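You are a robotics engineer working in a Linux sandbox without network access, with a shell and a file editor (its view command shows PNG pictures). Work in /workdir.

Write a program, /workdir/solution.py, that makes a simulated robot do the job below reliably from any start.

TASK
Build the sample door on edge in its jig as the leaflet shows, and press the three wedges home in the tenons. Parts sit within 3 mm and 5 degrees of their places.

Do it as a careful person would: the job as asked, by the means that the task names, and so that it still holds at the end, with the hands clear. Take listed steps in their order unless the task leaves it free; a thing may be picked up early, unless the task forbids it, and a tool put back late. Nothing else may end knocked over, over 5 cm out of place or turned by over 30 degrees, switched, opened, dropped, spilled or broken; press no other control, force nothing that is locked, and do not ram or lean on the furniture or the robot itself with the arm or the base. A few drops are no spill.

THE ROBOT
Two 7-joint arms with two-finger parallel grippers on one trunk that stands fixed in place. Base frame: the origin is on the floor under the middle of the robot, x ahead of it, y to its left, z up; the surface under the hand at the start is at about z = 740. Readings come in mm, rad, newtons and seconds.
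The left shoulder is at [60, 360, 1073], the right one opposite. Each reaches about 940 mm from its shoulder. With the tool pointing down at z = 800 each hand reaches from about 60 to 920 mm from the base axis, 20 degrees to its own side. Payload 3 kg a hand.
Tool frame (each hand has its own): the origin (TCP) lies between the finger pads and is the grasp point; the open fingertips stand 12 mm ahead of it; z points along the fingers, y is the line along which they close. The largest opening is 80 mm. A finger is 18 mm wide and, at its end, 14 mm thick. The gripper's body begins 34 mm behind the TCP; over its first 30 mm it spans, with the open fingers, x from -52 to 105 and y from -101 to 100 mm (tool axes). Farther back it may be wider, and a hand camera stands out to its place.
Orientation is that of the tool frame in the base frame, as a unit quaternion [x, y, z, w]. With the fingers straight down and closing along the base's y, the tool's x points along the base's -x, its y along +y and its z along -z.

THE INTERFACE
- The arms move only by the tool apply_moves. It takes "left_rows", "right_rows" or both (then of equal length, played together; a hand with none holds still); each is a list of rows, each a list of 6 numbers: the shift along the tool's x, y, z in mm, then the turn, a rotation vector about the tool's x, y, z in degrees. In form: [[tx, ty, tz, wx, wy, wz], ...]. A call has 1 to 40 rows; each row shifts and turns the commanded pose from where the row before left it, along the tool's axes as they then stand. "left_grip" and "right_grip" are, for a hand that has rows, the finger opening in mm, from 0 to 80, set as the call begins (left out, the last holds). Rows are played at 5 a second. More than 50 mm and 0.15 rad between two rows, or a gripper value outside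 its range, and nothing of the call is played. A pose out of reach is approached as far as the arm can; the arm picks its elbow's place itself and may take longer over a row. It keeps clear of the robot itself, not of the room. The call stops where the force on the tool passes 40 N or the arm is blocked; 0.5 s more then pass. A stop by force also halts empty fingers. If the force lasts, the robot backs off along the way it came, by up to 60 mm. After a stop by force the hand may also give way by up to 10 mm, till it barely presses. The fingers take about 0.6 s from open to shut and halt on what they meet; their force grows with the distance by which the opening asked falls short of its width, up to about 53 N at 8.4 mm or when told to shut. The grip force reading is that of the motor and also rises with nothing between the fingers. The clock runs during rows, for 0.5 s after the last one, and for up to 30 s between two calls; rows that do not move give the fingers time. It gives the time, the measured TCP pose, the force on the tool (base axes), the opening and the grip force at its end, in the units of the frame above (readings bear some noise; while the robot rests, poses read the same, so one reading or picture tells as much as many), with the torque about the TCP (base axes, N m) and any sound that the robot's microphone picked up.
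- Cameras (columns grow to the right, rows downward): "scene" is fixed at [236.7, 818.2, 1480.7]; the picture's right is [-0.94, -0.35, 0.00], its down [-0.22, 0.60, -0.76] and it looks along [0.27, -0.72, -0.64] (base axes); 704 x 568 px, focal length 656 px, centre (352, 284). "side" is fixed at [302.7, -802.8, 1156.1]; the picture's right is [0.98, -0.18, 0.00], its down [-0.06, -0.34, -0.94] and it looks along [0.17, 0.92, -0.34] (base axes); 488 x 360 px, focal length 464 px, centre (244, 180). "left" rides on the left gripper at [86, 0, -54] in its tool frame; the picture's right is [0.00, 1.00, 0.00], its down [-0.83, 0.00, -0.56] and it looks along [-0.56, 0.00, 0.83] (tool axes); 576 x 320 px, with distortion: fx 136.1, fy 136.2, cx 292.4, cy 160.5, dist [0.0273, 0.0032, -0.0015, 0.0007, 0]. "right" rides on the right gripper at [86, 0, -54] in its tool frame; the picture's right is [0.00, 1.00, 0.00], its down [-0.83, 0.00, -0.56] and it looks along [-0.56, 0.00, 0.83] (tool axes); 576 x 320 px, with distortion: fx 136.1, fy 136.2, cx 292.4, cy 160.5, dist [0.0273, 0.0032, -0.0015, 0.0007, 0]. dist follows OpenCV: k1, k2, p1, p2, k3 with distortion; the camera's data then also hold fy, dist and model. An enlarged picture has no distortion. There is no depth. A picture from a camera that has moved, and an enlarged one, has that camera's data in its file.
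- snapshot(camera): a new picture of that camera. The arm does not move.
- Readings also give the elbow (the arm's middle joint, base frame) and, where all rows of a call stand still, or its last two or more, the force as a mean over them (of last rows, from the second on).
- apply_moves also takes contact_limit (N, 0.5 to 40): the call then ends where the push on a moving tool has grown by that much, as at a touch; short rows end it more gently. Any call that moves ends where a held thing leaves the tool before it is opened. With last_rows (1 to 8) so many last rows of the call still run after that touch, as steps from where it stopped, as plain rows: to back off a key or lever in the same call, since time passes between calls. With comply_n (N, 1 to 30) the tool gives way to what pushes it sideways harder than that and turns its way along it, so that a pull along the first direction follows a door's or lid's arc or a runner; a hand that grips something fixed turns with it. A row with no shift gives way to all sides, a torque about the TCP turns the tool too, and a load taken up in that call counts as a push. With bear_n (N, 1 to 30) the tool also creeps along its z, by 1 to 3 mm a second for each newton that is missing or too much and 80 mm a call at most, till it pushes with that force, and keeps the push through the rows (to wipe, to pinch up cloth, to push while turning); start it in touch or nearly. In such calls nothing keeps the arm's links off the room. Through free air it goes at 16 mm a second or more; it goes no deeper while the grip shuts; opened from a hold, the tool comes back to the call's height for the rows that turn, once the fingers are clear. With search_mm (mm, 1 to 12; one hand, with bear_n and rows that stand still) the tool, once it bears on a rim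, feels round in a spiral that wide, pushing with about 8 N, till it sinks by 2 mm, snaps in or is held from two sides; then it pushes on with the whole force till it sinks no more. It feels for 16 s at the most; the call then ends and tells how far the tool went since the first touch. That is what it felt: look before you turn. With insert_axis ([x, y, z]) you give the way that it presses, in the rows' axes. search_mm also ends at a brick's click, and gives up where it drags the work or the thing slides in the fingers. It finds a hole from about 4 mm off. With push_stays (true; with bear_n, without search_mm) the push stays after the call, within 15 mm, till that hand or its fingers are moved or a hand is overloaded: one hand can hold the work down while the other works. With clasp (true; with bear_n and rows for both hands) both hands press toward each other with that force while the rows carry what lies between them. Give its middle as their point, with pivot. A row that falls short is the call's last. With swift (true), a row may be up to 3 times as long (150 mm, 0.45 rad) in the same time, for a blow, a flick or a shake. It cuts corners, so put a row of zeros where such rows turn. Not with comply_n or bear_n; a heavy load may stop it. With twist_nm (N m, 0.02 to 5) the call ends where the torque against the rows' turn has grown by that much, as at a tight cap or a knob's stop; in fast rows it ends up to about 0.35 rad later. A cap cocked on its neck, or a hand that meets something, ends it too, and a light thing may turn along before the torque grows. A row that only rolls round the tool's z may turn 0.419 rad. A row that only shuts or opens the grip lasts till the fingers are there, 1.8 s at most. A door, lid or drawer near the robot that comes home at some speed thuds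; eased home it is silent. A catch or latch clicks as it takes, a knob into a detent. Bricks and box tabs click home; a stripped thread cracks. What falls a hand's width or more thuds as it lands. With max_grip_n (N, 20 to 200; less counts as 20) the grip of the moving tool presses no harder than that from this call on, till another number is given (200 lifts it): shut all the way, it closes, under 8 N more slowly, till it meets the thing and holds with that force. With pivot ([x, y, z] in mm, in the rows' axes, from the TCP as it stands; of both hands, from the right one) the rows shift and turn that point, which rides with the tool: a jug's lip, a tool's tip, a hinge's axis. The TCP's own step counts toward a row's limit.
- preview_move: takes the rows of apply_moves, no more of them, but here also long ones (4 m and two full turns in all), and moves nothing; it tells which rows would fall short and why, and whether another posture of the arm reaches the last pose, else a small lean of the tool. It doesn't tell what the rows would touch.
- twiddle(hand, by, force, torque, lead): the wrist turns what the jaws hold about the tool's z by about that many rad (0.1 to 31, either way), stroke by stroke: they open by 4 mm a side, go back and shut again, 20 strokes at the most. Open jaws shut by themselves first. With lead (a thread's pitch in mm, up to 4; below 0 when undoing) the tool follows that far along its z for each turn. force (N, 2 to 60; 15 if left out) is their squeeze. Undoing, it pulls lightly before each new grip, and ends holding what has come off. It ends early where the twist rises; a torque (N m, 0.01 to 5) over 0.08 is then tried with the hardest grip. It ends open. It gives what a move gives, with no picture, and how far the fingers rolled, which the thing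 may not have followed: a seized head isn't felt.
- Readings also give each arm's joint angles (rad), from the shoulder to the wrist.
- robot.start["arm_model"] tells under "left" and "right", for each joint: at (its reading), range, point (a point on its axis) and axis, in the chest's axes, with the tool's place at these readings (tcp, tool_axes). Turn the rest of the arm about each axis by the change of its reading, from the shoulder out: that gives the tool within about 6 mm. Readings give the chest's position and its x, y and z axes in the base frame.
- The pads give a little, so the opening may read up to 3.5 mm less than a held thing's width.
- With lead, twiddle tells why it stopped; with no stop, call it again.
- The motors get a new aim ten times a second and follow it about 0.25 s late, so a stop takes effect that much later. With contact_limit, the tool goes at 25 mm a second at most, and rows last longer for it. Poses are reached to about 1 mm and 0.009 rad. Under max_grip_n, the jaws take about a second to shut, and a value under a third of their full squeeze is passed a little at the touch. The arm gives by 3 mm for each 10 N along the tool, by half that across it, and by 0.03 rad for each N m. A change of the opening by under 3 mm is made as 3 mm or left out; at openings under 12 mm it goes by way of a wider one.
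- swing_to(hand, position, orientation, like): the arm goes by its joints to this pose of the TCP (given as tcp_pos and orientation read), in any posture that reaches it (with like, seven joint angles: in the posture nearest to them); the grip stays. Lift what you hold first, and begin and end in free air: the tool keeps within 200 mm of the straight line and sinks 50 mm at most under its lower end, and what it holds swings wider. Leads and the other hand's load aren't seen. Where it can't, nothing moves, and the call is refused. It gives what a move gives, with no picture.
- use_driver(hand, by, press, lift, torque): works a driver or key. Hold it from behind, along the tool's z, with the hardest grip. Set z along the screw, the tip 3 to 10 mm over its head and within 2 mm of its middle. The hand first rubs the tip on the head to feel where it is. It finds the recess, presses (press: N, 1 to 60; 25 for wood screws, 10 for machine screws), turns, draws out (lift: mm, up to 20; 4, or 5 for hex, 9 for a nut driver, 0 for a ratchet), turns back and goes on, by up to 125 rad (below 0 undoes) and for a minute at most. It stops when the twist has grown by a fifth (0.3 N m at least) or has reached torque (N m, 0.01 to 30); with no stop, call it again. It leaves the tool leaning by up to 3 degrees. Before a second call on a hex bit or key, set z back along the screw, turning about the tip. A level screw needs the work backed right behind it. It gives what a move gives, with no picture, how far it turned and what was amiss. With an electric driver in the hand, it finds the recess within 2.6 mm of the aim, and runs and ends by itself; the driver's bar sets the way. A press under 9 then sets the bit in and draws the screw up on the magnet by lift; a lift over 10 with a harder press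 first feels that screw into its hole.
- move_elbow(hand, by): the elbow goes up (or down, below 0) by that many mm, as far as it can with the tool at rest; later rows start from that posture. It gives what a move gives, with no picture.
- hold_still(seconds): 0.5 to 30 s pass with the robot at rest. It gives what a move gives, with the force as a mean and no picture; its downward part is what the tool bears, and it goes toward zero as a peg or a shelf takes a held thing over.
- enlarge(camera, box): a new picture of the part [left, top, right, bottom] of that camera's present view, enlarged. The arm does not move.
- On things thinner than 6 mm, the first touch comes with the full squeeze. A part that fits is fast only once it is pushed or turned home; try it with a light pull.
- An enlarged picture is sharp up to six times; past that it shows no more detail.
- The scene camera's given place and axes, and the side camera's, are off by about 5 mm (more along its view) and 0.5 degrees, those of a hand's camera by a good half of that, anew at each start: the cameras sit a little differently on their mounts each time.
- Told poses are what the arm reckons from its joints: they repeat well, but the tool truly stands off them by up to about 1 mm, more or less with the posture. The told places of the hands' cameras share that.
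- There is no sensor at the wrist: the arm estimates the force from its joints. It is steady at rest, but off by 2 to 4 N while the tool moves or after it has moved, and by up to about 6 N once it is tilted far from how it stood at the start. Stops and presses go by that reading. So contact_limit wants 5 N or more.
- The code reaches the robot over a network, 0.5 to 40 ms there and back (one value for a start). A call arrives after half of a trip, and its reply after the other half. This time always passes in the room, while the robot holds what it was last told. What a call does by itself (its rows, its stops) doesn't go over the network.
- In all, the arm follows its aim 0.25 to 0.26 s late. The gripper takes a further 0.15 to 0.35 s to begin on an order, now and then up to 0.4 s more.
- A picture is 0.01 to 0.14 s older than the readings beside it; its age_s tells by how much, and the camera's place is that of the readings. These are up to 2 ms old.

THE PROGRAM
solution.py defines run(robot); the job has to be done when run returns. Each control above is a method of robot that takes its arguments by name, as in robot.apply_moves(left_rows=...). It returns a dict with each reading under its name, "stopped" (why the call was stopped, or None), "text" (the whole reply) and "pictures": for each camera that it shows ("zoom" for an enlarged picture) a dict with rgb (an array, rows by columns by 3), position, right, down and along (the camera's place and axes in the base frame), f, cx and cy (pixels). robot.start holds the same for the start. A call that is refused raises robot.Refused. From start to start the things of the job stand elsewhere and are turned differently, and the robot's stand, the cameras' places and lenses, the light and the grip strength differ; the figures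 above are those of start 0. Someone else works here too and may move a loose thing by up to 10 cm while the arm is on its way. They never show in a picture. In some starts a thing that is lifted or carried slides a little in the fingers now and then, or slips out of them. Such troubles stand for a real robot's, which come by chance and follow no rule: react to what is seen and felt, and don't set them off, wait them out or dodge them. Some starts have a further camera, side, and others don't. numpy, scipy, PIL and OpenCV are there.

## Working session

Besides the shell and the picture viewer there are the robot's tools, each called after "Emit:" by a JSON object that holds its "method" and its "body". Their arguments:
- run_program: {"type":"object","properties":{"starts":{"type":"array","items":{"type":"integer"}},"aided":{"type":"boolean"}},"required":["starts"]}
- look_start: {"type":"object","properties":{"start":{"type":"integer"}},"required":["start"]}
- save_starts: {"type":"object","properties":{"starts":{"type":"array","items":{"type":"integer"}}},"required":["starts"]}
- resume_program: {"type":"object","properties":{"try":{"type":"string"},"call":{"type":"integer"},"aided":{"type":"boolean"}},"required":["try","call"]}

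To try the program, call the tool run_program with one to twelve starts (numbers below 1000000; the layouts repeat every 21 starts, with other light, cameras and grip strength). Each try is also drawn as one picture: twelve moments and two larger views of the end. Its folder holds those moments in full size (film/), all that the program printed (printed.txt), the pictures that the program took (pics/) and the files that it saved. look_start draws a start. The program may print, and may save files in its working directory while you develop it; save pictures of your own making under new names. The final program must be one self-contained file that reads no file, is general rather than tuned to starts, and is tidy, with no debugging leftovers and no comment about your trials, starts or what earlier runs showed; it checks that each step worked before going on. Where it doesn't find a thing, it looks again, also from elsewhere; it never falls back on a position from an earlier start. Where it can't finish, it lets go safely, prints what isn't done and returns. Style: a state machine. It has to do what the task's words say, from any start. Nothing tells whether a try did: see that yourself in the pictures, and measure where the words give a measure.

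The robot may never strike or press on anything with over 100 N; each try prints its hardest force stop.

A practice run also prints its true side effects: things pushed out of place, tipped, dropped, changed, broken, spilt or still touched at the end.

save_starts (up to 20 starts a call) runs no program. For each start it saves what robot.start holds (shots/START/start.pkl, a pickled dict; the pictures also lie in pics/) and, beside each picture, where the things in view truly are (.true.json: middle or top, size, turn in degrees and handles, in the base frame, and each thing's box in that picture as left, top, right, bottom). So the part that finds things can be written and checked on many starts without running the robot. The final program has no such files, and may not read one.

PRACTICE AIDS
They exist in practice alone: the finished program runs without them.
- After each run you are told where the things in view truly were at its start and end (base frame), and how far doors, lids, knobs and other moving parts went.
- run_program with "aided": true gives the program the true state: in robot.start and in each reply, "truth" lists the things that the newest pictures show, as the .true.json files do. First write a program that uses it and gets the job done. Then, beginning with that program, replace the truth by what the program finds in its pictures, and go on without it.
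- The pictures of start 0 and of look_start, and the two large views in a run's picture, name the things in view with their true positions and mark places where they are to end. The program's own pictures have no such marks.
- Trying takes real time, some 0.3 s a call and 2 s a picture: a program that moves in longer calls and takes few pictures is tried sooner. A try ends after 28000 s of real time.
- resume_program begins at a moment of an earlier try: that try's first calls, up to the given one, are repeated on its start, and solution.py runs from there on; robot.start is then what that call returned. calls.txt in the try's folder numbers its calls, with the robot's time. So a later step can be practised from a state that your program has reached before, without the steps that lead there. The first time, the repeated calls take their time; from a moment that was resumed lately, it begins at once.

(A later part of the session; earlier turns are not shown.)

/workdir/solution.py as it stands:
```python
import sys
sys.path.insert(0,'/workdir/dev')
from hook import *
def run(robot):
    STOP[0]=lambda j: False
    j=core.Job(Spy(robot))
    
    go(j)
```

```bash
cd /workdir && ls && wc -l src/* && cat build.sh && cat dev/mk.sh
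```

```text
build.sh
core.py
data
dev
pics
runs
shots
solution.py
src
src_ctx5
src_ctx8
src_ctx9
start0
    18 src/00_head.py
   269 src/10_geometry.py
   110 src/20_models.py
   252 src/30_vision.py
   183 src/40_arm.py
   378 src/50_finding.py
    91 src/55_grasps.py
   266 src/60_cell.py
   417 src/70_hands.py
   236 src/80_door.py
   316 src/90_job.py
  2536 total
#!/bin/bash
# ./build.sh -> core.py (library for dev) ; ./build.sh final -> solution.py
cd /workdir
cat src/*.py > core.py
if [ "$1" = final ]; then grep -v '^\s*note(' core.py > solution.py; fi
#!/bin/bash
# dev/mk.sh 'stop expr' [run call] : writes a dev stub into solution.py
cd /workdir; ./build.sh
if [ -n "$2" ]; then P=$(ls -d /workdir/runs/$2_*)/st/$(printf %04d $3).pkl; J="restore(robot,'$P')"; else J="core.Job(Spy(robot))"; fi
cat > solution.py <<F
import sys
sys.path.insert(0,'/workdir/dev')
from hook import *
def run(robot):
    STOP[0]=lambda j: $1
    j=$J
    $4
    go(j)
F
```

```bash
cd /workdir && cat src/90_job* && cat dev/fake.py
```

```text
# ---------------------------------------------------------------- the job as a state machine

class Job(Fitter):
    """Each state is a method that returns the name of the next state."""

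    PATIENCE, STAMINA = 12, 70      # troubles and states allowed for one part

    def __init__(self, robot):
        super().__init__(robot)
        self.state, self.calibrated = "start", False
        self.arm, self.task = self.arms[0], None    # the arm at work and its plan
        self.open = []                              # the seats it works for; none while it clears the way
        self.targets, self.stuck = [], []           # the parts to be taken next, and those that need more room
        self.passes = 0                             # detours since the held part was taken up
        self.searches = 0                           # since a part was last taken up

    def run(self):
        reached, troubles, states = 0, 0, 0
        while self.state != "finish":
            note(f"== {self.state}", job=self)
            try:
                self.state = getattr(self, self.state)()
            except Exception as trouble:
                print(f"Trouble in state {self.state}: {trouble}")
                note(f"TROUBLE {trouble}", trouble=trouble)
                self.state, troubles = "recover", troubles + 1
            states += 1
            if len(self.built()) > reached:
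                reached, troubles, states = len(self.built()), 0, 0
            if troubles >= self.PATIENCE or states >= self.STAMINA:
                self.state = "finish"
        self.finish()

    def start(self):
        views = self.first_look() + self.survey(STATIONS[0])
        self.calibrate(views)
        self.calibrated = True
        self.take_stock(views)
        return "choose"

    def search(self):
        views = self.survey(STATIONS[0])
        leaflet, (pose, match) = self.thing("leaflet"), find_leaflet(views, self.bench)
        note(f"leaflet {match:.2f} moved {np.round(apart(pose, leaflet.pose), 1)}")
        if match > 0.65 and apart(pose, leaflet.pose)[0] > 12:
            leaflet.pose = pose
        self.searches += 1
        self.take_stock(views)
        return "choose"

    def take_stock(self, views):
        """Find all parts anew.  If some are missing, or the last search did not help, look from more places."""
        if self.searches > 1 or not self.find_parts(views):
            scatter = 25.0 * min(max(self.searches - 1, 0), 3)
            views = views + self.survey(STATIONS[1], scatter=scatter)
            self.find_parts(views + (self.look_round(self.latest.pose[:3, 3], scatter) if self.latest else []))

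    def find_parts(self, views):
        """Look for every part that is not in the door.  True if all are found."""
        earlier = self.loose()
        fit(views, self.things[:len(FIXTURES)], station_priors(views), self.things, (4.0, 1.2))
        self.things = [thing for thing in self.things if not thing.loose]
        for seat in self.seats:
            if seat.thing and self.inspect(views, seat)[0] is False:
                self.things.remove(seat.thing)
                seat.fill(None)
        missing = [seat.name for seat in self.seats if not seat.thing]
        for stand, slots, names in (("board rack", RACK_SLOTS, ("red board", "white board")),
                                    ("wedge stand", WEDGE_SLOTS, ("wedge",))):
            for thing in in_slots(views, [self.thing(stand).pose @ slot for slot in slots], names, self.things):
                if thing.name in missing:
                    missing.remove(thing.name)
                    self.add_loose(thing, earlier)
        hulls = {}
        for kinds in (STILES, RAILS, ("red board",), ("white board",), ("wedge",)):
            colour, possible = SHAPES[kinds[0]].colour, [name for name in kinds if name in missing]
            while names := [name for name in kinds if name in missing]:
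                if colour not in hulls:
                    hulls[colour] = Hull(views, colour, self.bench, self.things)
                thing, value = pick_out(hulls[colour], RAILS if kinds is RAILS else possible, self.things)
                note(f"found {thing and thing.name} {value:.2f} {thing and thing.pose[:3, 3]} {thing and thing.pose[2, :3]}")
                if value < 0.35:
                    break
                missing.remove(thing.name if thing.name in names else names[0])
                self.add_loose(thing, earlier)
                hulls[colour].explain([thing], [thing])
        note(f"missing {missing}")
        return not missing

    def add_loose(self, thing, earlier):
        """Take a found part into the stock, with what is known of one that lay in the same place earlier."""
        thing.loose = True
        thing.sure = thing.shape.colour != "wood" or thing.name in STILES and abs(thing.pose[2, 2]) > 0.9
        for other in earlier:
            if family(other.name) == family(thing.name) and apart(other.pose, thing.pose)[0] < 15:
                thing.attempts = other.attempts
                for pose in (thing.pose @ half_turn for half_turn in HALF_TURNS):
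                    if other.sure and other.name in STILES and apart(other.pose, pose)[1] < 20:
                        thing.name, thing.shape, thing.pose, thing.sure = other.name, other.shape, pose, True
        for other in self.loose():
            if other.name == thing.name and thing.name in STILES and other.sure and thing.sure:
                other.sure = thing.sure = False
        self.things.append(thing)

    def finished_door(self):
        return [as_box(block(-165, 165, -18, 18, 0, TENON_TOP + 10), self.jig)]

    def in_the_way(self, thing):
        """True if the thing hinders the building, or the door would hinder taking it."""
        zone = np.array([as_box(block(-175, 175, -30, 30, 0, 300), self.jig),
                         as_box(block(-200, 200, -125, 125, 52, 300), self.jig)])
        if box_gaps(thing.boxes(), zone).min() < 0:
            return True
        if self.built() or thing.shape.colour != "wood":
            return False
        everything = self.things
        self.things = [other for other in everything if not other.loose or other.shape.colour != "wood"]
        pick = self.plan_pick(thing, None, self.finished_door())
        self.things = everything
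        return pick is None or pick.cost > 2.7

    def choose(self):
        self.task = next((seat for seat in self.seats if seat.thing and not seat.settled), None)
        if self.task:
            return "check"
        step = next((step for step in self.steps if not all(seat.thing for seat in step)), None)
        if step is None:
            return "finish"
        seats = [seat for seat in step if not seat.thing]
        wanted = [thing for thing in self.loose() if any(seat.takes(thing) for seat in seats)]
        wanted = [thing for thing in wanted if thing.sure and thing.name in STILES] or wanted
        if not wanted:
            raise Lost(f"no {seats[0].name} is found")
        hindering = [thing for thing in self.loose() if thing not in wanted and self.in_the_way(thing)]
        self.targets, self.open, self.stuck = hindering or wanted, [] if hindering else seats, []
        note(f"step {seats[0].name} hindering {[(thing.name, thing.pose[:2, 3].round()) for thing in hindering]}")
        self.task = self.best_pick(self.bare(self.targets), EASY, None if hindering else self.onward_costs(seats))
        return "fetch" if self.task else "make_room"

    def loose(self):
        return [thing for thing in self.things if thing.loose]

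    def bare(self, things):
        return [thing for thing in things if not self.covered(thing, self.loose())]

    def best_pick(self, things, limit, onward=None):
        picks = [pick for pick in (self.plan_pick(thing, onward) for thing in things) if pick and pick.cost <= limit]
        return min(picks, key=lambda pick: pick.cost + len(pick.thing.attempts), default=None)

    def make_room(self):
        """No target is easy to take: clear away what lies on or beside one, slide it, or take it as it is."""
        self.stuck = list(self.targets)
        for thing in self.stuck:
            self.stuck += [other for other in self.loose() if other not in self.stuck and self.covered(thing, [other])]
        bare, boxes = self.bare(self.stuck), np.vstack([thing.boxes() for thing in self.stuck])
        gaps = {thing: box_gaps(thing.boxes(), boxes, 110).min() for thing in self.bare(self.loose())
                if thing not in self.stuck and thing.shape.colour == "wood"}
        beside = sorted((thing for thing in gaps if gaps[thing] < 100), key=gaps.get)
        ways = (("fetch", [thing for thing in bare if thing not in self.targets], EASY),
                ("fetch", [thing for thing in beside if gaps[thing] < 20], EASY), ("slide", bare, EASY),
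                ("fetch", beside, EASY), ("slide", bare, 2 * EASY), ("fetch", bare, np.inf),
                ("fetch", self.stuck, np.inf), ("slide", bare + beside, np.inf))
        for state, things, limit in ways:
            for thing in things:
                self.task = self.plan_drag(thing, limit) if state == "slide" else self.best_pick([thing], limit)
                if self.task:
                    self.open = self.open if thing in self.targets else []
                    return state
        raise Trouble(f"the {self.targets[0].name} cannot be grasped")

    def onward_costs(self, seats):
        """A function that prices what follows a grasp: fitting the part at once, or passing it on first."""
        name = seats[0].name
        fitting = {arm: self.seat_grasps(arm, name, seats) for arm in self.arms}

        def onward(arm, grasps):
            costs = np.full(len(grasps.holds), 6.0)
            theirs, their_costs = fitting[self.other(arm)]
            for i in np.argsort(their_costs)[:4]:
                room = self.beside(theirs.holds[i], theirs.widths[i], grasps)
                costs = np.minimum(costs, np.where(room > 6, 2.0 + their_costs[i], np.inf))
            if family(name) == "rail":
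                return costs
            return np.min([costs] + [self.seat_costs(arm, seat, grasps.holds, grasps.widths)[0] for seat in seats], axis=0)

        return onward

    def slide(self):
        self.drag(*self.task)
        return "choose"

    def fetch(self):
        self.arm, self.passes = self.task.arm, 0
        note(f"fetch {self.task.thing.name} at {self.task.thing.pose[:3, 3]} {self.arm.name} cost {self.task.cost:.1f} grasp {self.task.grasp.poses[:3, 3]} z {(self.task.thing.pose @ self.task.grasp.poses)[:3, 2]} width {self.task.grasp.widths} opening {self.task.opening}")
        if not self.take_up(self.task):
            return "choose"
        self.searches = 0
        return "deliver" if self.open else "put_aside"

    def put_aside(self):
        tool = self.plan_parking(self.arm, self.finished_door(), self.stuck)
        if tool is None:
            raise Trouble(f"there is no place for the {self.arm.held.name}")
        thing = self.arm.held
        self.set_down(self.arm, tool)
        return "choose" if self.passes == 0 and np.abs(thing.pose[2, :3]).max() > 0.995 else "search"

    def deliver(self):
        """Fit the held part at once if the hold allows it, else pass it to the other hand."""
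        arm, thing = self.arm, self.arm.held
        if not thing.sure:
            self.identify(arm)
        seats, hold = [seat for seat in self.open if seat.takes(thing)], inverse(arm.grip)
        if not seats or self.passes > 4:
            return "put_aside"
        costs = [self.seat_costs(arm, seat, hold[None], np.array([arm.opening]))[0][0] for seat in seats]
        theirs, their_costs = self.seat_grasps(self.other(arm), thing.name, seats)
        their_costs += np.where(self.beside(hold, arm.opening, theirs) > 5, 0, np.inf)
        ours, our_costs = self.seat_grasps(arm, thing.name, seats)
        options = [min(costs), 2 + their_costs.min(initial=np.inf), 4 + our_costs.min(initial=np.inf)]
        note(f"deliver {thing.name} {arm.name} options {np.round(options, 1)}")
        if not np.isfinite(options).any():
            return "put_aside"
        if np.argmin(options) == 0:
            self.task = seats[np.argmin(costs)]
            return "fit_in"
        if np.argmin(options) == 2:
            best, theirs = ours[our_costs.argmin()], grasps_of(thing.name)
            room = np.minimum(self.beside(hold, arm.opening, theirs), self.beside(best.holds, best.widths, theirs))
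            their_costs = np.where(room > 3, theirs.costs + (25 - room) / 10, np.inf)
            if not np.isfinite(their_costs).any():
                return "put_aside"
        self.passes += 1
        self.pass_on(arm, theirs, their_costs)
        self.arm = next(each for each in self.arms if each.held)
        return "deliver"

    def fit_in(self):
        seat, thing = self.task, self.arm.held
        try:
            if self.insert(self.arm, seat):
                return "check"
        except Lost:
            if not self.arm.held and apart(thing.pose, seat.pose(self.jig))[0] < seat.depth + 30:
                self.enter(seat, thing)
            raise
        self.passes += 1
        return "deliver"

    def check(self):
        """Look whether the newest part sits in its place, and the others still do."""
        seat, there = self.task, None
        seat.checks += 1
        for arm in (self.arm, self.other(self.arm)):
            if there is None:
                views = self.view_door(arm, seat)
                there, pose = self.inspect(views, seat)
        gone = [other.name for other in self.seats if other.thing and other is not seat
                and self.inspect(views, other)[0] is False] + [seat.name] * (there is False)
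        if gone and seat.checks < 3:
            raise Lost(f"the {gone[0]} does not sit in its place")
        rise = seat.rise(self.jig, pose)
        if (rise > 2.5 or seat.name == "wedge" and not seat.snapped) and seat.checks < 4:
            self.task = seat, pose
            return "press"
        seat.settled = True
        if rise > 4.5 and family(seat.name) != "board":
            seat.thing.pose, seat.thing.loose = pose, True
            seat.fill(None)
        elif len(self.built()) == 1:
            seat.thing.pose = pose
        return "choose"

    def press(self):
        self.press_down(*self.task)
        return "choose"

    def get_clear(self, arm):
        if arm.gaps(arm.tool, self.obstacles(arm), None, arm.load())[0] < 15:
            self.lift(arm, 50)

    def recover(self):
        """Carry on with a part that is still in a hand; else take stock again."""
        holder = next((arm for arm in self.arms if arm.held), None)
        self.passes += 2
        if holder and self.passes > 9:
            self.lower(holder, 300)
        for arm in sorted(self.arms, key=lambda arm: arm is holder):
            self.get_clear(arm)
        if not (holder and holder.held):
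            return "search" if self.calibrated else "start"
        self.arm = holder
        if self.passes < 7:
            self.measure_grip(holder)
        return "deliver" if self.open and self.passes < 5 else "put_aside"

    def empty_hand(self, arm):
        if arm.held:
            tool = self.plan_parking(arm)
            if tool is not None:
                self.try_travel(arm, raised(tool, 45))
            self.lower(arm, 300)

    def finish(self):
        for action, arm in itertools.product((self.get_clear, self.empty_hand, self.park), self.arms):
            try:
                action(arm)
            except (Trouble, self.robot.Refused) as trouble:
                print(f"Trouble at the end: {trouble}")
        undone = [seat.name for seat in self.seats if not seat.settled]
        print("Not done: " + ", ".join(undone) if undone else "The door is built and wedged.")


def run(robot):
    Job(robot).run()
# kinematic fake: python dev/fake.py [-v] [-d prob] [-s seed] N...
import sys,time,pickle,traceback,getopt
sys.path.insert(0,'/workdir'); sys.dont_write_bytecode=True
import numpy as np, core
from core import *
np.set_printoptions(precision=1,suppress=True,linewidth=200)
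opts,args=getopt.getopt(sys.argv[1:],'vd:s:m:'); opts=dict(opts)
VERB='-v' in opts; DROP=float(opts.get('-d',0)); SEED=int(opts.get('-s',0)); MOVE=float(opts.get('-m',0))
LOG=[]
def note(t,quiet=False,trouble=None,job=None,**k):
    if trouble is not None and not isinstance(trouble,Trouble): t+=traceback.format_exc()
    if job is not None: job.trace.append(job.state)
    if not quiet: LOG.append(t)
    if VERB and not quiet and not t.startswith(('check','seen','grip','confirm','line_up','  ','==','view','meet','pass_on')): print(t)
core.note=note; core.print=lambda *a: None
core.look_for=lambda views,thing,poses,*a,**k:(0.8 if poses[0][2,3]<(thing.pose[2,3]+2) else 0.1,poses[0])
core.in_fingers=lambda views,thing,*a:(0.8,thing.pose)
core.coloured_share=lambda *a:(1.0,50)
core.fit=lambda *a,**k:None; core.station_priors=lambda v:{}
core.groove_darkness=lambda views,rail,side,o: 0.6 if rail.truth=='lock rail' or side==rail.groove else 0
class Robot:
    class Refused(Exception): pass
    def __init__(s,start): s.start=start; s.calls=0; s.width=None; s.t=0
    def reply(s,stopped=None):
        r={'stopped':stopped,'heard':'snap'}
        for a in s.job.arms:
            t,q,o=s.st[a.name]; n=a.name
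            r.update({n+'_orientation':Rotation.from_matrix(t[:3,:3]).as_quat(),n+'_tcp_pos':t[:3,3],n+'_joint angles':q,n+'_gripper_width':o,n+'_ft_force':np.zeros(3)})
        return r
    def preview_move(s,**k): return {'text':'every row is in reach'}
    def move_elbow(s,hand,by):
        a=next(a for a in s.job.arms if a.name==hand); s.st[hand][1]=a.postures(a.tool)[0][0]; return s.reply()
    def apply_moves(s,**k):
        s.calls+=1; stopped=None
        for a in s.job.arms:
            rows=k.get(a.name+'_rows')
            if not rows: continue
            assert len(rows)<=40
            t,q,o=s.st[a.name]
            for r in rows:
                if np.linalg.norm(r[:3])>50 or np.linalg.norm(r[3:])>8.59: raise s.Refused('row too long')
                t=t@from_twist(np.r_[r[:3],np.radians(r[3:])]); qq,ok=a.solve(t,q,8); q=qq[0]
            qq,ok=a.solve(t,q,12)
            if not ok[0]: t=a.forward(qq)[0][0]
            g=k.get(a.name+'_grip')
            if g is not None: o=g if g>0 or s.width is None else s.width
            s.st[a.name]=[t,qq[0],o]; s.t+=len(rows)/5+.5
            if k.get('contact_limit')==5: stopped='touch'
        return s.reply(stopped)
class Fake(Job):
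    def shoot(s,*a,**k): return [None]
    def arm_error(s,*a): return np.eye(4)
    def start(s): return 'choose'
    def search(s): s.survey(STATIONS[0]); return 'choose'
    def close_on(s,arm,thing,tool,way,grasp):
        s.robot.width=min(w for _,w,_ in SITES[family(thing.name)] if abs(w-grasp.widths)<6); super().close_on(arm,thing,tool,way,grasp); s.robot.width=None
    def identify(s,h):
        super().identify(h); h.held.groove=1
    def scatter(s,thing,at,spread):
        for i in range(500):
            face=FLAT[s.rng.integers(2 if family(thing.name) in('board','wedge') else 4)][0] if family(thing.name)!='stile' else turn(X,90*s.rng.integers(4))
            face=raised(face,-moved(face,thing.shape.corners)[:,2].min())
            p=shift(*(at[:2]+s.rng.uniform(-1,1,2)*(spread+i/5)),s.bench[2,3])@turn(Z,s.rng.uniform(0,360))@face
            ob=s.room([thing])
            if box_gaps(thing.boxes(raised(p,2)),ob).min()>0 and s.on_bench(p[:3,3],15): break
        thing.pose=p; thing.sure=family(thing.name)!='rail'; note(f'SCATTER {thing.name} at {moved(inverse(s.bench),p[:3,3])}'); s.drops+=1
    def deliver(s):
        if s.rng.random()<DROP:
            th,s.arm.held=s.arm.held,None; s.scatter(th,th.pose[:3,3]+s.rng.random()*(s.bench[:3,3]-th.pose[:3,3]),40); raise Lost('slipped')
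        return super().deliver()
    def set_down(s,arm,tool):
        th=arm.held; super().set_down(arm,tool); th.pose=raised(th.pose,3)
        if np.abs(th.pose[2,:3]).max()<.995: s.scatter(th,th.pose[:3,3],10)
for n in map(int,args):
    c=pickle.load(open(f'/workdir/data/d{n}.pkl','rb'))['cell']
    r=Robot(pickle.load(open(f'/workdir/shots/{n}/start.pkl','rb'))); j=Fake(r); r.job=j; r.st={a.name:[a.rest,a.rest_joints[0],80] for a in j.arms}; j.take(r.reply())
    j.bench=c.bench; j.things=[Thing(t.name,SHAPES[t.name],t.pose) for t in c.things]; j.trace=[]; j.rng=np.random.default_rng(n+100*SEED); j.drops=0; j.calibrated=True
    j.things+=[Thing(('white' if i in(2,3) else 'red')+' board',SHAPES['red board'],j.thing('board rack').pose@p) for i,p in enumerate(RACK_SLOTS)]+[Thing('wedge',SHAPES['wedge'],j.thing('wedge stand').pose@p) for p in WEDGE_SLOTS]
    rails=[t for t in j.things if family(t.name)=='rail']
    for i,t in enumerate(j.rng.permutation(rails)): t.truth='end rail' if i else 'lock rail'; t.groove=j.rng.choice([-1,1])
    for t in j.things[5:]: t.loose=True
    if MOVE:
        for t in j.rng.permutation(j.things[5:10])[:int(MOVE)]: j.scatter(t,t.pose[:3,3],70)
    LOG.clear(); t0=time.time(); j.run(); j.robot=None; j.__class__=Job; pickle.dump(j,open(f"/tmp/fake{n}.pkl","wb"))
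    undone=[s.name for s in j.seats if not s.settled]
    print(n,'OK' if not undone else f'FAIL {undone[0]}',f'calls {r.calls} cpu {time.time()-t0:.0f} drops {j.drops}',{k:j.trace.count(k) for k in('slide','put_aside','search','recover')},'passes',sum(l.startswith('pass_on') for l in LOG),'worst',max([0]+[float(l.split("cost ")[1].split()[0]) for l in LOG if l.startswith("fetch")]),sorted(set(l[8:] for l in LOG if l.startswith('TROUBLE'))),flush=True)
```

```bash
cd /workdir && cat src/70_hands.py
```

```text
# ---------------------------------------------------------------- taking, passing on and setting down

ROLLS = (-18, -12, -6, 6, 12, 18)
STAND_OFF = 60.0
EASY = 3.5      # the highest cost of a grasp that is taken without making room first

# How a part may be set down: on a face if the hold allows it, else with an end first or on edge.
FLAT = [(turn(axis, angle), 0) for axis in (X, Y) for angle in (90, -90)]
ASLANT = [(turn(axis, angle), 20 + abs(abs(angle) - 90) / 5) for slant in (15, 30, 50) for axis in (X, Y)
          for angle in (90 + slant, 90 - slant, slant - 90, -slant - 90)]
ON_EDGE = [(np.eye(4), 20), (turn(X, 180), 20)]
RESTS = {"stile": [(np.eye(4), 0), (turn(X, 90), 3), (turn(X, -90), 3), (turn(X, 180), 6)],
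         "rail": FLAT + ASLANT, "board": FLAT[:2] + ON_EDGE + ASLANT, "wedge": FLAT + ON_EDGE + ASLANT}


class Pick:
    """A way for one arm to take one thing."""

    def __init__(self, cost, arm, thing, grasp, opening):
        self.cost, self.arm, self.thing, self.grasp, self.opening = cost, arm, thing, grasp, opening


class Hands(Cell):
    def pick_costs(self, arm, thing, grasps, extra=()):
        obstacles = np.vstack([self.room_for(arm, [thing]), *extra])
        costs, openings = free_grasps(thing.pose, grasps, obstacles)
        tools = thing.pose @ grasps.poses
        costs = arm.reach_costs(tools, costs, obstacles)
        before = offset(tools, -STAND_OFF * way_in(tools))
        return np.where(np.isfinite(arm.reach_costs(before, costs, obstacles)), costs, np.inf), openings

    def plan_pick(self, thing, onward=None, extra=()):
        """The best way to take the thing, or None.  onward(arm, grasps) gives the cost of what follows."""
        best, chance = None, np.random.default_rng(len(thing.attempts))
        for rolls in ((0,), ROLLS):
            grasps = grasps_of(thing.name, rolls)
            for arm in self.arms:
                costs, openings = self.pick_costs(arm, thing, grasps, extra)
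                free = np.flatnonzero(np.isfinite(costs))
                if len(free):
                    totals = costs[free] + (onward(arm, grasps[free]) if onward else 0)
                    totals += thing.attempts.count(arm.name) * (0.5 + 2 * chance.random(len(free)))
                    i = free[totals.argmin()]
                    if best is None or totals.min() < best[0]:
                        best = totals.min(), Pick(costs[i], arm, thing, grasps[i], openings[i])
            if best and best[1].cost < 2.5:
                break

    def covered(self, thing, others):
        """True if one of the others lies on the thing."""
        others = [other.boxes() for other in others if other is not thing]
        lifted = moved_boxes(raised(np.tile(thing.pose, (3, 1, 1)), (4, 10, 20)), thing.shape.boxes)
        return bool(others) and least_gaps(lifted, np.vstack(others)).min() < -1.5

    def confirm(self, arm, thing):
        """Look at the thing from close by and put its pose right.  Asks less of one that was found here again."""
        views = self.close_look(arm, [thing], arm.tool[:3, 3] + 60 * arm.tool[:3, 2], 190, 0.45)
        value, pose = look_for(views, thing, [thing.pose, levelled(thing.pose)], self.all_but(thing))
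        flat = levelled(pose)
        gap = rays_into_boxes(flat[:3, 3], -Z[None], self.room([thing]))[0] - thing.shape.high[1]
        if thing.shape.colour != "wood" and abs(flat[2, 1]) > 0.999 and abs(gap) < 5:    # a thin part on its face
            flat_value, flat = look_for(views, thing, [raised(flat, -gap)], self.all_but(thing), LYING)
            note(f"flat {flat_value:.2f} against {value:.2f} gap {gap:.1f}")
            pose = flat if flat_value > value - 0.15 else pose
        note(f"confirm {thing.name} q {value:.2f} moved {np.round(apart(thing.pose, pose), 1)}", views=views, things=[Thing(thing.name, thing.shape, pose)])
        if value < 0.48 - 0.06 * min(len(thing.attempts), 4):
            raise Lost(f"the {thing.name} is not where it was")
        thing.pose = pose

    def close_on(self, arm, thing, tool, way, grasp):
        """Feel the way in, shut the fingers and check the width of what they hold."""
        start, near = arm.tool, offset(tool, -35 * way)
        if self.follow(arm, between(start, near, 8, 2) + between(near, tool, 8, 2), contact_limit=8):
            self.straight(arm, start)
            raise Lost(f"the fingers met something beside the {thing.name}")
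        self.set_grip(arm, 0)
        if not grasp.widths - 11 < arm.opening < grasp.widths + 2.5 or arm.opening < 3:
            self.set_grip(arm, min(80, max(arm.opening, grasp.widths) + 8))
            self.straight(arm, start)
            raise Lost(f"the fingers did not get the {thing.name}")
        grip = inverse(arm.tool) @ thing.pose @ grasp.poses @ inverse(grasp.holds)
        arm.held, arm.grip = thing, offset(grip, (inverse(grasp.holds)[1, 3] - grip[1, 3]) * Y)

    def lift(self, arm, height=70.0):
        """Take the hand up or back into the open, by the freest of a few straight ways."""
        start, obstacles = arm.tool, self.obstacles(arm)
        ways = [Z, -way_in(start), -start[:3, 2]] + [unit(Z + 0.4 * turn(Z, yaw)[:3, 0]) for yaw in range(0, 360, 45)]

        def freedom(option):
            way, length = option
            tools = np.array([offset(start, way * distance) for distance in (8, 20, 40, height, length)])
            if not arm.solve(tools[-1], arm.joints)[1][0]:
                return -np.inf
            gaps = arm.gaps(tools, obstacles, None, arm.load())
            return np.minimum(gaps[:4], 3).sum() + min(gaps[4], 16) / 8 + way[2] - length / 100

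        way, length = max(itertools.product(ways, (height, height + 50)), key=freedom)
        stopped = self.straight(arm, offset(start, 20 * way), 10, contact_limit=15)
        stopped = stopped or self.straight(arm, offset(start, length * way))
        if stopped:
            raise Lost(f"the {arm.name} hand was stopped as it rose: {stopped}")

    def take_up(self, pick):
        """Take a thing and lift it.  False if the hand does not get there or turns out to have no room."""
        arm, thing = pick.arm, pick.thing
        tool = thing.pose @ pick.grasp.poses
        if not self.approach(arm, thing, offset(tool, -STAND_OFF * way_in(tool)), pick.opening):
            return False
        tool = thing.pose @ pick.grasp.poses
        if arm.gaps(tool, self.obstacles(arm, [thing]))[0] < -0.3:
            return False
        self.close_on(arm, thing, tool, way_in(tool), pick.grasp)
        self.lift(arm)
        self.measure_grip(arm)
        thing.attempts = []
        return True

    def approach(self, arm, thing, tool, opening):
        self.park(self.other(arm))
        self.set_grip(arm, opening)
        thing.attempts.append(arm.name)
        self.latest = thing
        if not self.try_travel(arm, tool):
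            return False
        self.confirm(arm, thing)
        return True

    def measure_grip(self, arm, views=None):
        """Find how the held part lies in the fingers, also after it has slid."""
        thing = arm.held
        views = views or self.close_look(arm, [thing], arm.tool[:3, 3], 200)
        value, pose = in_fingers(views, thing, arm.tool, self.all_but(thing))
        note(f"grip {thing.name} q {value:.2f} opening {arm.opening} change {to_twist(inverse(arm.tool) @ pose @ inverse(arm.grip)) * [1, 1, 1, 57, 57, 57]}", views=views, things=[Thing(thing.name, thing.shape.outline, pose)])
        if value < 0.3:
            raise Trouble(f"the {thing.name} cannot be made out in the fingers")
        thing.pose, arm.grip = pose, inverse(arm.tool) @ pose

    def let_go(self, arm):
        """Open the fingers as far as there is room, so that nothing clings to them, and take the hand away."""
        thing, arm.held = arm.held, None
        obstacles, way = self.obstacles(arm, [thing]), way_in(arm.tool)
        tools = np.array([offset(arm.tool, -distance * way) for distance in (0, 20, 40, STAND_OFF)])
        openings = np.minimum(arm.opening + np.array([40, 30, 20, 12, 8]), 80)
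        gaps = np.array([arm.gaps(tools, obstacles, opening).min() for opening in openings])
        self.set_grip(arm, openings[np.argmax(gaps > min(gaps.max() - 0.2, 2))])
        stopped = self.straight(arm, tools[-1], 12)
        if stopped:
            raise Lost(f"the {arm.name} hand caught on its way back: {stopped}")

    # -- from hand to hand

    def in_sight(self, arm, tools, target):
        """True for the tool poses from which no thing in the room hides the target from the camera."""
        return box_gaps(rod_box((tools @ arm.mount)[:, :3, 3], target, 30), self.room()).min(1) > 0

    def meeting_places(self, holder, others, costs):
        """Tool poses for the holder, best first, at which the free hand should reach one of the others."""
        partner, chance, count = self.other(holder), np.random.default_rng(0), 30000
        parts = np.tile(np.eye(4), (count, 1, 1))
        parts[:, :3, :3] = Rotation.random(count, random_state=0).as_matrix()
        parts[:, :3, 3] = (chance.uniform((-170, -200, 110), (0, 200, 360), (count, 3))
                           + (self.bench[0, 3], 0, BENCH_HEIGHT))
        parts[:len(others)] = holder.held.pose
        which = np.arange(count) % len(others)
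        tools = {holder: parts @ inverse(holder.grip), partner: parts @ others[which]}
        total = costs[which] + (parts[:, 2, 3] - BENCH_HEIGHT) / 250
        guess = total.copy()
        for arm, tool in tools.items():
            wrist = tool[:, :3, 3] - 215 * tool[:, :3, 2]
            guess += (np.linalg.norm(tool[:, :3, 2] - unit((0.3, -0.6 * arm.side, -0.7)), axis=1) ** 2
                      + ((np.linalg.norm(wrist - arm.pivots[0], axis=1) - 520) / 170) ** 2)
        guess[:len(others)] = -1
        kept, joints = np.argsort(guess)[:900], {}
        total = total[kept]
        for arm in self.arms:
            joints[arm], strain = arm.postures(tools[arm][kept])
            total += strain + 0.4 * np.abs(joints[arm] - arm.joints).max(1)
        room = np.vstack([self.room(), holder.base_box(), partner.base_box()])
        for k in np.argsort(total)[:min(250, np.isfinite(total).sum())]:
            mine, theirs = tools[holder][kept[k]], tools[partner][kept[k]]
            held = holder.boxes(mine, joints[holder][k])
            if (holder.gaps(mine, room, None, holder.load(), joints[holder][k])[0] > 45
                    and holder.gaps(along_z(mine, -STAND_OFF), room)[0] > 20
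                    and partner.gaps(theirs, room, None, None, joints[partner][k])[0] > 30
                    and box_gaps(partner.link_boxes(joints[partner][k])[0], held).min() > 45
                    and partner.gaps(theirs, held[-4:])[0] > 45
                    and self.in_sight(partner, theirs[None], parts[kept[k], :3, 3])[0]):
                note(f"meet cost {total[k]:.1f} at {parts[kept[k], :3, 3]} stay {kept[k] < len(others)}")
                yield mine

    def meet(self, holder, others, costs):
        """Bring the held part to where the free hand reaches one of the other tool poses, given in the part's frame.

        Both hands go there; returns the index of the pose.
        """
        partner = self.other(holder)
        for tool in itertools.islice(self.meeting_places(holder, others, costs), 12):
            if apart(tool, holder.tool)[0] > 1:
                if holder.gaps(tool, partner.boxes(), None, holder.load(), holder.postures(tool)[0])[0] < 30:
                    self.park(partner)
                if not self.try_travel(holder, tool):
                    continue
            tools, obstacles = holder.held.pose @ others, self.obstacles(partner)
            joints, strain = partner.postures(tools)
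            total = costs + strain + 0.4 * np.abs(joints - partner.joints).max(1)
            total[partner.gaps(tools, obstacles, None, None, joints) < 10] = np.inf
            total[partner.gaps(tools, self.room(), None, None, joints) < 20] = np.inf
            total[~self.in_sight(partner, tools, holder.held.pose[:3, 3])] = np.inf
            for i in np.argsort(total)[:3]:
                if total[i] < costs.min() + 5 and self.try_travel(partner, tools[i]):
                    return i
        raise Trouble("the hands find no place to meet")

    @staticmethod
    def beside(hold, width, grasps):
        """The gap between a hand that holds a part and another that comes to each of the grasps."""
        stages = ((0, 0), (0, 20), (30, 20), (60, 20))
        holding = np.vstack([moved_boxes(along_z(hold, -back), hand_boxes(width + play)) for back, play in stages])
        return np.min([least_gaps(moved_boxes(along_z(grasps.holds, -back), hand_boxes(grasps.widths + play)), holding, 25)
                       for back, play in stages], axis=0)

    def pass_on(self, giver, grasps, costs):
        """Hand the held part to the other hand, which takes it with one of the cheapest of these grasps."""
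        taker, thing = self.other(giver), giver.held
        best = np.argsort(costs)[:min(6, (costs < costs.min() + 1.5).sum())]
        self.set_grip(taker, min(80, grasps.widths[best].max() + 22))
        grasp = grasps[best[self.meet(giver, along_z(grasps.holds[best], -STAND_OFF), costs[best])]]
        self.set_grip(taker, min(80, grasp.widths + 22))
        views = self.close_look(taker, [thing], thing.pose[:3, 3], 200, 0.4, 2)
        poses = [thing.pose @ shift(*slide * thing.shape.length_axis) for slide in (0, -6, 6, -12, 12)]
        value, pose = look_for(views, Thing(thing.name, thing.shape.outline, thing.pose), poses, self.all_but(thing))
        note(f"pass_on q {value:.2f} moved {np.round(apart(pose, thing.pose), 1)}", views=views, things=[Thing(thing.name, thing.shape, pose)])
        if value < 0.4:
            self.measure_grip(giver)
            return
        tool = pose @ grasp.holds
        if taker.gaps(tool, giver.boxes())[0] < 1:
            thing.pose, giver.grip = pose, inverse(giver.tool) @ pose
            return
        self.close_on(taker, Thing(thing.name, thing.shape, pose), tool, tool[:3, 2], grasp)
        taker.held, giver.held = thing, None
        self.set_grip(giver, min(80, giver.opening + 20))
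        if self.straight(giver, along_z(giver.tool, -STAND_OFF - 20), 12):
            raise Trouble(f"the {giver.name} hand caught on the {thing.name}")
        self.park(giver)
        self.measure_grip(taker)

    def view_side(self, holder, side):
        """The free hand's pictures of one narrow side of the held rail or stile."""
        thing, looker = holder.held, self.other(holder)
        rail = family(thing.name) == "rail"
        face = (shift(z=-10) if rail else turn(Y, -90)) @ turn(Z, 90 - 90 * side) @ shift(18)
        strip = moved(face, np.outer(np.linspace(-1, 1, 12), (0, 0, 55 if rail else 145)) + X)
        hand = moved_boxes(inverse(holder.grip), hand_boxes(holder.opening))
        poses, hidden = [], []
        for rise, aside, roll in itertools.product((-40, 0, 40), (-20, 0, 20), range(0, 360, 60)):
            pose = face @ turn(Z, aside) @ turn(Y, rise - 90) @ turn(Z, roll) @ shift(*-looker.mount[:3, 3] - 190 * Z)
            eye = (pose @ looker.mount)[:3, 3]
            if least_gaps(moved_boxes(pose[None], hand_boxes(looker.opening)), hand)[0] > 30:
                poses.append(pose)
                hidden.append(np.isfinite(rays_into_boxes(eye, unit(strip - eye), hand)).mean())
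        self.meet(holder, np.array(poses), 5 * np.array(hidden))
        return self.close_look(looker, [thing], thing.pose[:3, 3], 200, 0.3, 1 if rail else 3)

    def identify(self, holder):
        """Tell the kind of a held rail or stile, and which way its groove faces."""
        thing, others = holder.held, self.all_but(holder.held)
        if family(thing.name) == "rail":
            grooved = [groove_darkness(self.view_side(holder, side), thing, side, others) > 0.23 for side in (1, -1)]
            if not any(grooved):
                raise Trouble("no groove is seen on the rail")
            name, pose = "lock rail" if all(grooved) else "end rail", thing.pose @ turn(Z, 0 if grooved[0] else 180)
        else:
            scores = sum(stile_evidence(self.view_side(holder, side), thing, others) for side in (1, -1))
            note(f"stile scores {scores}")
            best = variants(STILES, thing.pose)[scores.argmax()]
            name, pose = best.name, best.pose
        thing.name, thing.shape, thing.sure = name, SHAPES[name], True
        thing.pose, holder.grip = pose, inverse(holder.tool) @ pose

    # -- making room

    def easy_grasps(self, thing):
        """The cheapest grasp from straight above for each place along the part and each way round."""
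        grasps = grasps_of(thing.name)
        tips, bottom = along_z(thing.pose @ grasps.poses, 12), moved(thing.pose, thing.shape.corners)[:, 2].min()
        upright = np.flatnonzero((tips[:, 2, 2] < -0.97) & (tips[:, 2, 3] > bottom + 1))
        grasps = grasps[upright[np.argsort(grasps.costs[upright])]]
        kinds = np.column_stack([grasps.poses[:, :3, 3] @ thing.shape.length_axis, grasps.poses[:, :3, 0]])
        return grasps[np.sort(np.unique(kinds.round(), axis=0, return_index=True)[1])]

    def ease(self, poses, grasps, obstacles):
        """For each pose of a part, the room (up to 12 mm) that its freest grasp has, less where it is hard to reach."""
        tools = (poses[:, None] @ grasps.poses).reshape(-1, 4, 4)
        boxes = moved_boxes(tools, np.tile(hand_boxes(grasps.widths + 16), (len(poses), 1, 1)))
        lowest = obstacles[:, 2] < BENCH_HEIGHT
        room = np.minimum(least_gaps(boxes, obstacles[~lowest], 12), least_gaps(boxes, obstacles[lowest], 12) * 10)
        reach = np.min([np.abs(np.linalg.norm((tools[:, :3, 3] - arm.pivots[0])[:, :2], axis=1) - 550)
                        for arm in self.arms], axis=0)
        return (room - np.maximum(reach - 190, 0) / 4).reshape(len(poses), -1).max(1, initial=-99)

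    def on_bench(self, points, margin):
        local = moved(inverse(self.bench), points)[..., :2]
        return ((local > np.maximum(BENCH_TOP[0], WORK_AREA[0])[:2] + margin)
                & (local < BENCH_TOP[-1, :2] - margin)).all(-1)

    def slides(self, thing, top):
        """The moves about its top that bring a lying part to more room, best first, with nothing in their way."""
        obstacles, lifted = self.room([thing]), raised(levelled(thing.pose), 3.5)
        sideways = (0, -12, 12, -30, 30, -55, 55, -85, 85, -120, 120, -170, 170, -230, 230)
        moves = np.array([shift(*(top + (x, y, 0))) @ turn(Z, yaw) @ shift(*-top)
                          for x, y, yaw in itertools.product(range(-120, 121, 6), sideways, range(-48, 49, 6))])
        moves = moves[self.on_bench((moves @ thing.pose)[:, :3, 3], 45)
                      & (least_gaps(thing.boxes(moves @ lifted), obstacles, 5) > 1.5)]
        if not len(moves):
            return moves
        least = min(box_gaps(thing.boxes(lifted), obstacles).min(), 2) - 0.5
        paths = np.array([between(lifted, move @ lifted, 1e9, 1e9, 8) for move in moves]).reshape(-1, 4, 4)
        moves = moves[least_gaps(thing.boxes(paths), obstacles, 5).reshape(-1, 8).min(1) > least]
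        poses = np.concatenate([moves @ thing.pose, thing.pose[None]])
        ease = self.ease(poses, self.easy_grasps(thing), obstacles)
        sizes = np.array([np.dot(apart(pose, thing.pose), (1, 1.5)) for pose in poses])
        gain = (ease - ease[-1] - sizes / 25)[:-1]
        return moves[np.argsort(-gain)[:(gain > 0).sum()]]

    def plan_drag(self, thing, needed):
        """A way to slide a lying part, by the fingertips on its back, to where a grasp costs no more than needed."""
        box = thing.boxes()[0]
        axes, along = box[6:].reshape(3, 3), thing.pose[:3, :3] @ thing.shape.length_axis
        if np.abs(axes[2]).max() < 0.99 or abs(along[2]) > 0.1:
            return None
        top, along = box[:3] + Z * (np.abs(axes[2]) @ box[3:6]), unit(along * (1, 1, 0))
        opening = float(np.clip(2 * box[3:6].max() - 45, 0, 75))
        presses = [frame(np.column_stack([np.cross(along, -Z), along, -Z]), top) @ turn(Z, yaw) @ turn(Y, tilt)
                   @ shift(9 * np.sign(tilt), 0, -12) for tilt in (0, -15, 15, -30, 30) for yaw in (0, 180)]
        pose, tried = thing.pose, []
        for move in self.slides(thing, top)[:60]:
            if len(tried) > 5 or any(sum(apart(move @ pose, other)) < 14 for other in tried):
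                continue
            options = [(np.inf, None, None)]
            for arm, press in itertools.product(self.arms, presses):
                tools = np.array([raised(press, STAND_OFF), press, *between(press, move @ press, 1e9, 1e9, 4)])
                room = self.room_for(arm, [thing])
                if arm.gaps(tools, room, opening).min() > 3:
                    cost = arm.reach_costs(tools, 4 * (1 + tools[:, 2, 2]), room).max()
                    options.append((cost + thing.attempts.count(arm.name), arm, press))
            cost, arm, press = min(options, key=first)
            if np.isfinite(cost):
                tried.append(move @ pose)
                thing.pose = move @ pose
                pick, thing.pose = self.plan_pick(thing), pose
                if (pick.cost if pick else np.inf) <= needed:
                    note(f"drag {thing.name} by {(move @ pose - pose)[:3, 3]} {apart(move, np.eye(4))[1]:.0f} deg {arm.name} cost {cost:.1f} then {pick and pick.cost}")
                    return arm, thing, inverse(pose) @ press, opening, move @ pose
        return None

    def drag(self, arm, thing, press, opening, goal):
        if not self.approach(arm, thing, raised(thing.pose @ press, STAND_OFF), opening):
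            return
        self.straight(arm, raised(thing.pose @ press, 12))
        if self.straight(arm, raised(thing.pose @ press, -9), 3, contact_limit=5):
            end = goal @ press
            end[2, 3] = arm.tool[2, 3]
            self.straight(arm, end, 7, bear_n=7, insert_axis=(-arm.tool[2, :3]).tolist())
            thing.pose = goal
        self.lift(arm, 50)

    def plan_parking(self, arm, extra=(), shunned=()):
        """A tool pose that sets the held part down, or None.

        It can be taken from there again although the extra boxes stand, and lies well off the shunned things.
        """
        thing, obstacles, opening = arm.held, self.room_for(arm), min(80, arm.opening + 14)
        spots = [moved(self.bench, (x, y, 0)) for x in range(-215, 320, 25) for y in range(-480, 450, 30)]
        best = (np.inf, None)
        for face, penalty in RESTS[family(thing.name)]:
            if penalty >= best[0]:
                break
            face = raised(face, -moved(face, thing.shape.corners)[:, 2].min())
            fall = max(0, 1 - arm.gaps(face @ inverse(arm.grip), as_box(BENCH_TOP)[None], opening)[0])
            if (face @ inverse(arm.grip))[2, 2] > -0.2 or fall > 10:
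                continue
            face, penalty = raised(face, fall), penalty + fall
            turns = np.array([turn(Z, yaw) @ face for yaw in range(0, 360, 15)])
            poses = offset(np.tile(turns, (len(spots), 1, 1)), np.repeat(spots, len(turns), 0))
            poses = poses[self.on_bench(posed_points(poses, thing.shape.corners), 8).all(1)]
            clear = least_gaps(thing.boxes(poses), obstacles[obstacles[:, 2] > BENCH_HEIGHT], 30)
            poses, clear = poses[clear > 12], clear[clear > 12]
            costs = penalty + np.linalg.norm(poses[:, :3, 3] - thing.pose[:3, 3], axis=1) / 300 + (30 - clear) / 12
            for other in shunned:
                if other is not thing and len(poses):
                    costs += (115 - least_gaps(thing.boxes(poses), other.boxes(), 115)) / 15
            poses, costs = poses[np.argsort(costs)[:1500]], np.sort(costs)[:1500]
            grasps = self.easy_grasps(Thing(thing.name, thing.shape, face))
            again = grasps[np.flatnonzero(np.linalg.norm(grasps.poses[:, :3, 3], axis=1) < 50)[:12]]
            if len(again.poses) and len(poses):
                costs += np.where(self.ease(poses, again, np.vstack([self.room(), *extra])) > 7, 0, 15)
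            tools = poses @ inverse(arm.grip)
            costs += np.where(arm.gaps(tools, obstacles, opening) > 0.3, 0, np.inf)
            costs += np.degrees(np.arccos(np.clip((tools[:, :3, 0] @ arm.tool[:3, 0]), -1, 1))) / 150
            costs = arm.reach_costs(tools, costs, obstacles)
            if len(costs) and costs.min() < best[0]:
                best = costs.min(), tools[costs.argmin()]
        return best[1]

    def set_down(self, arm, tool):
        self.park(self.other(arm))
        self.travel(arm, raised(tool, 45))
        self.straight(arm, raised(tool, 12))
        self.lower(arm, 15)

    def lower(self, arm, depth):
        """Go down until the held part touches, and let it go."""
        self.straight(arm, raised(arm.tool, -depth), 4, contact_limit=6)
        self.let_go(arm)
```

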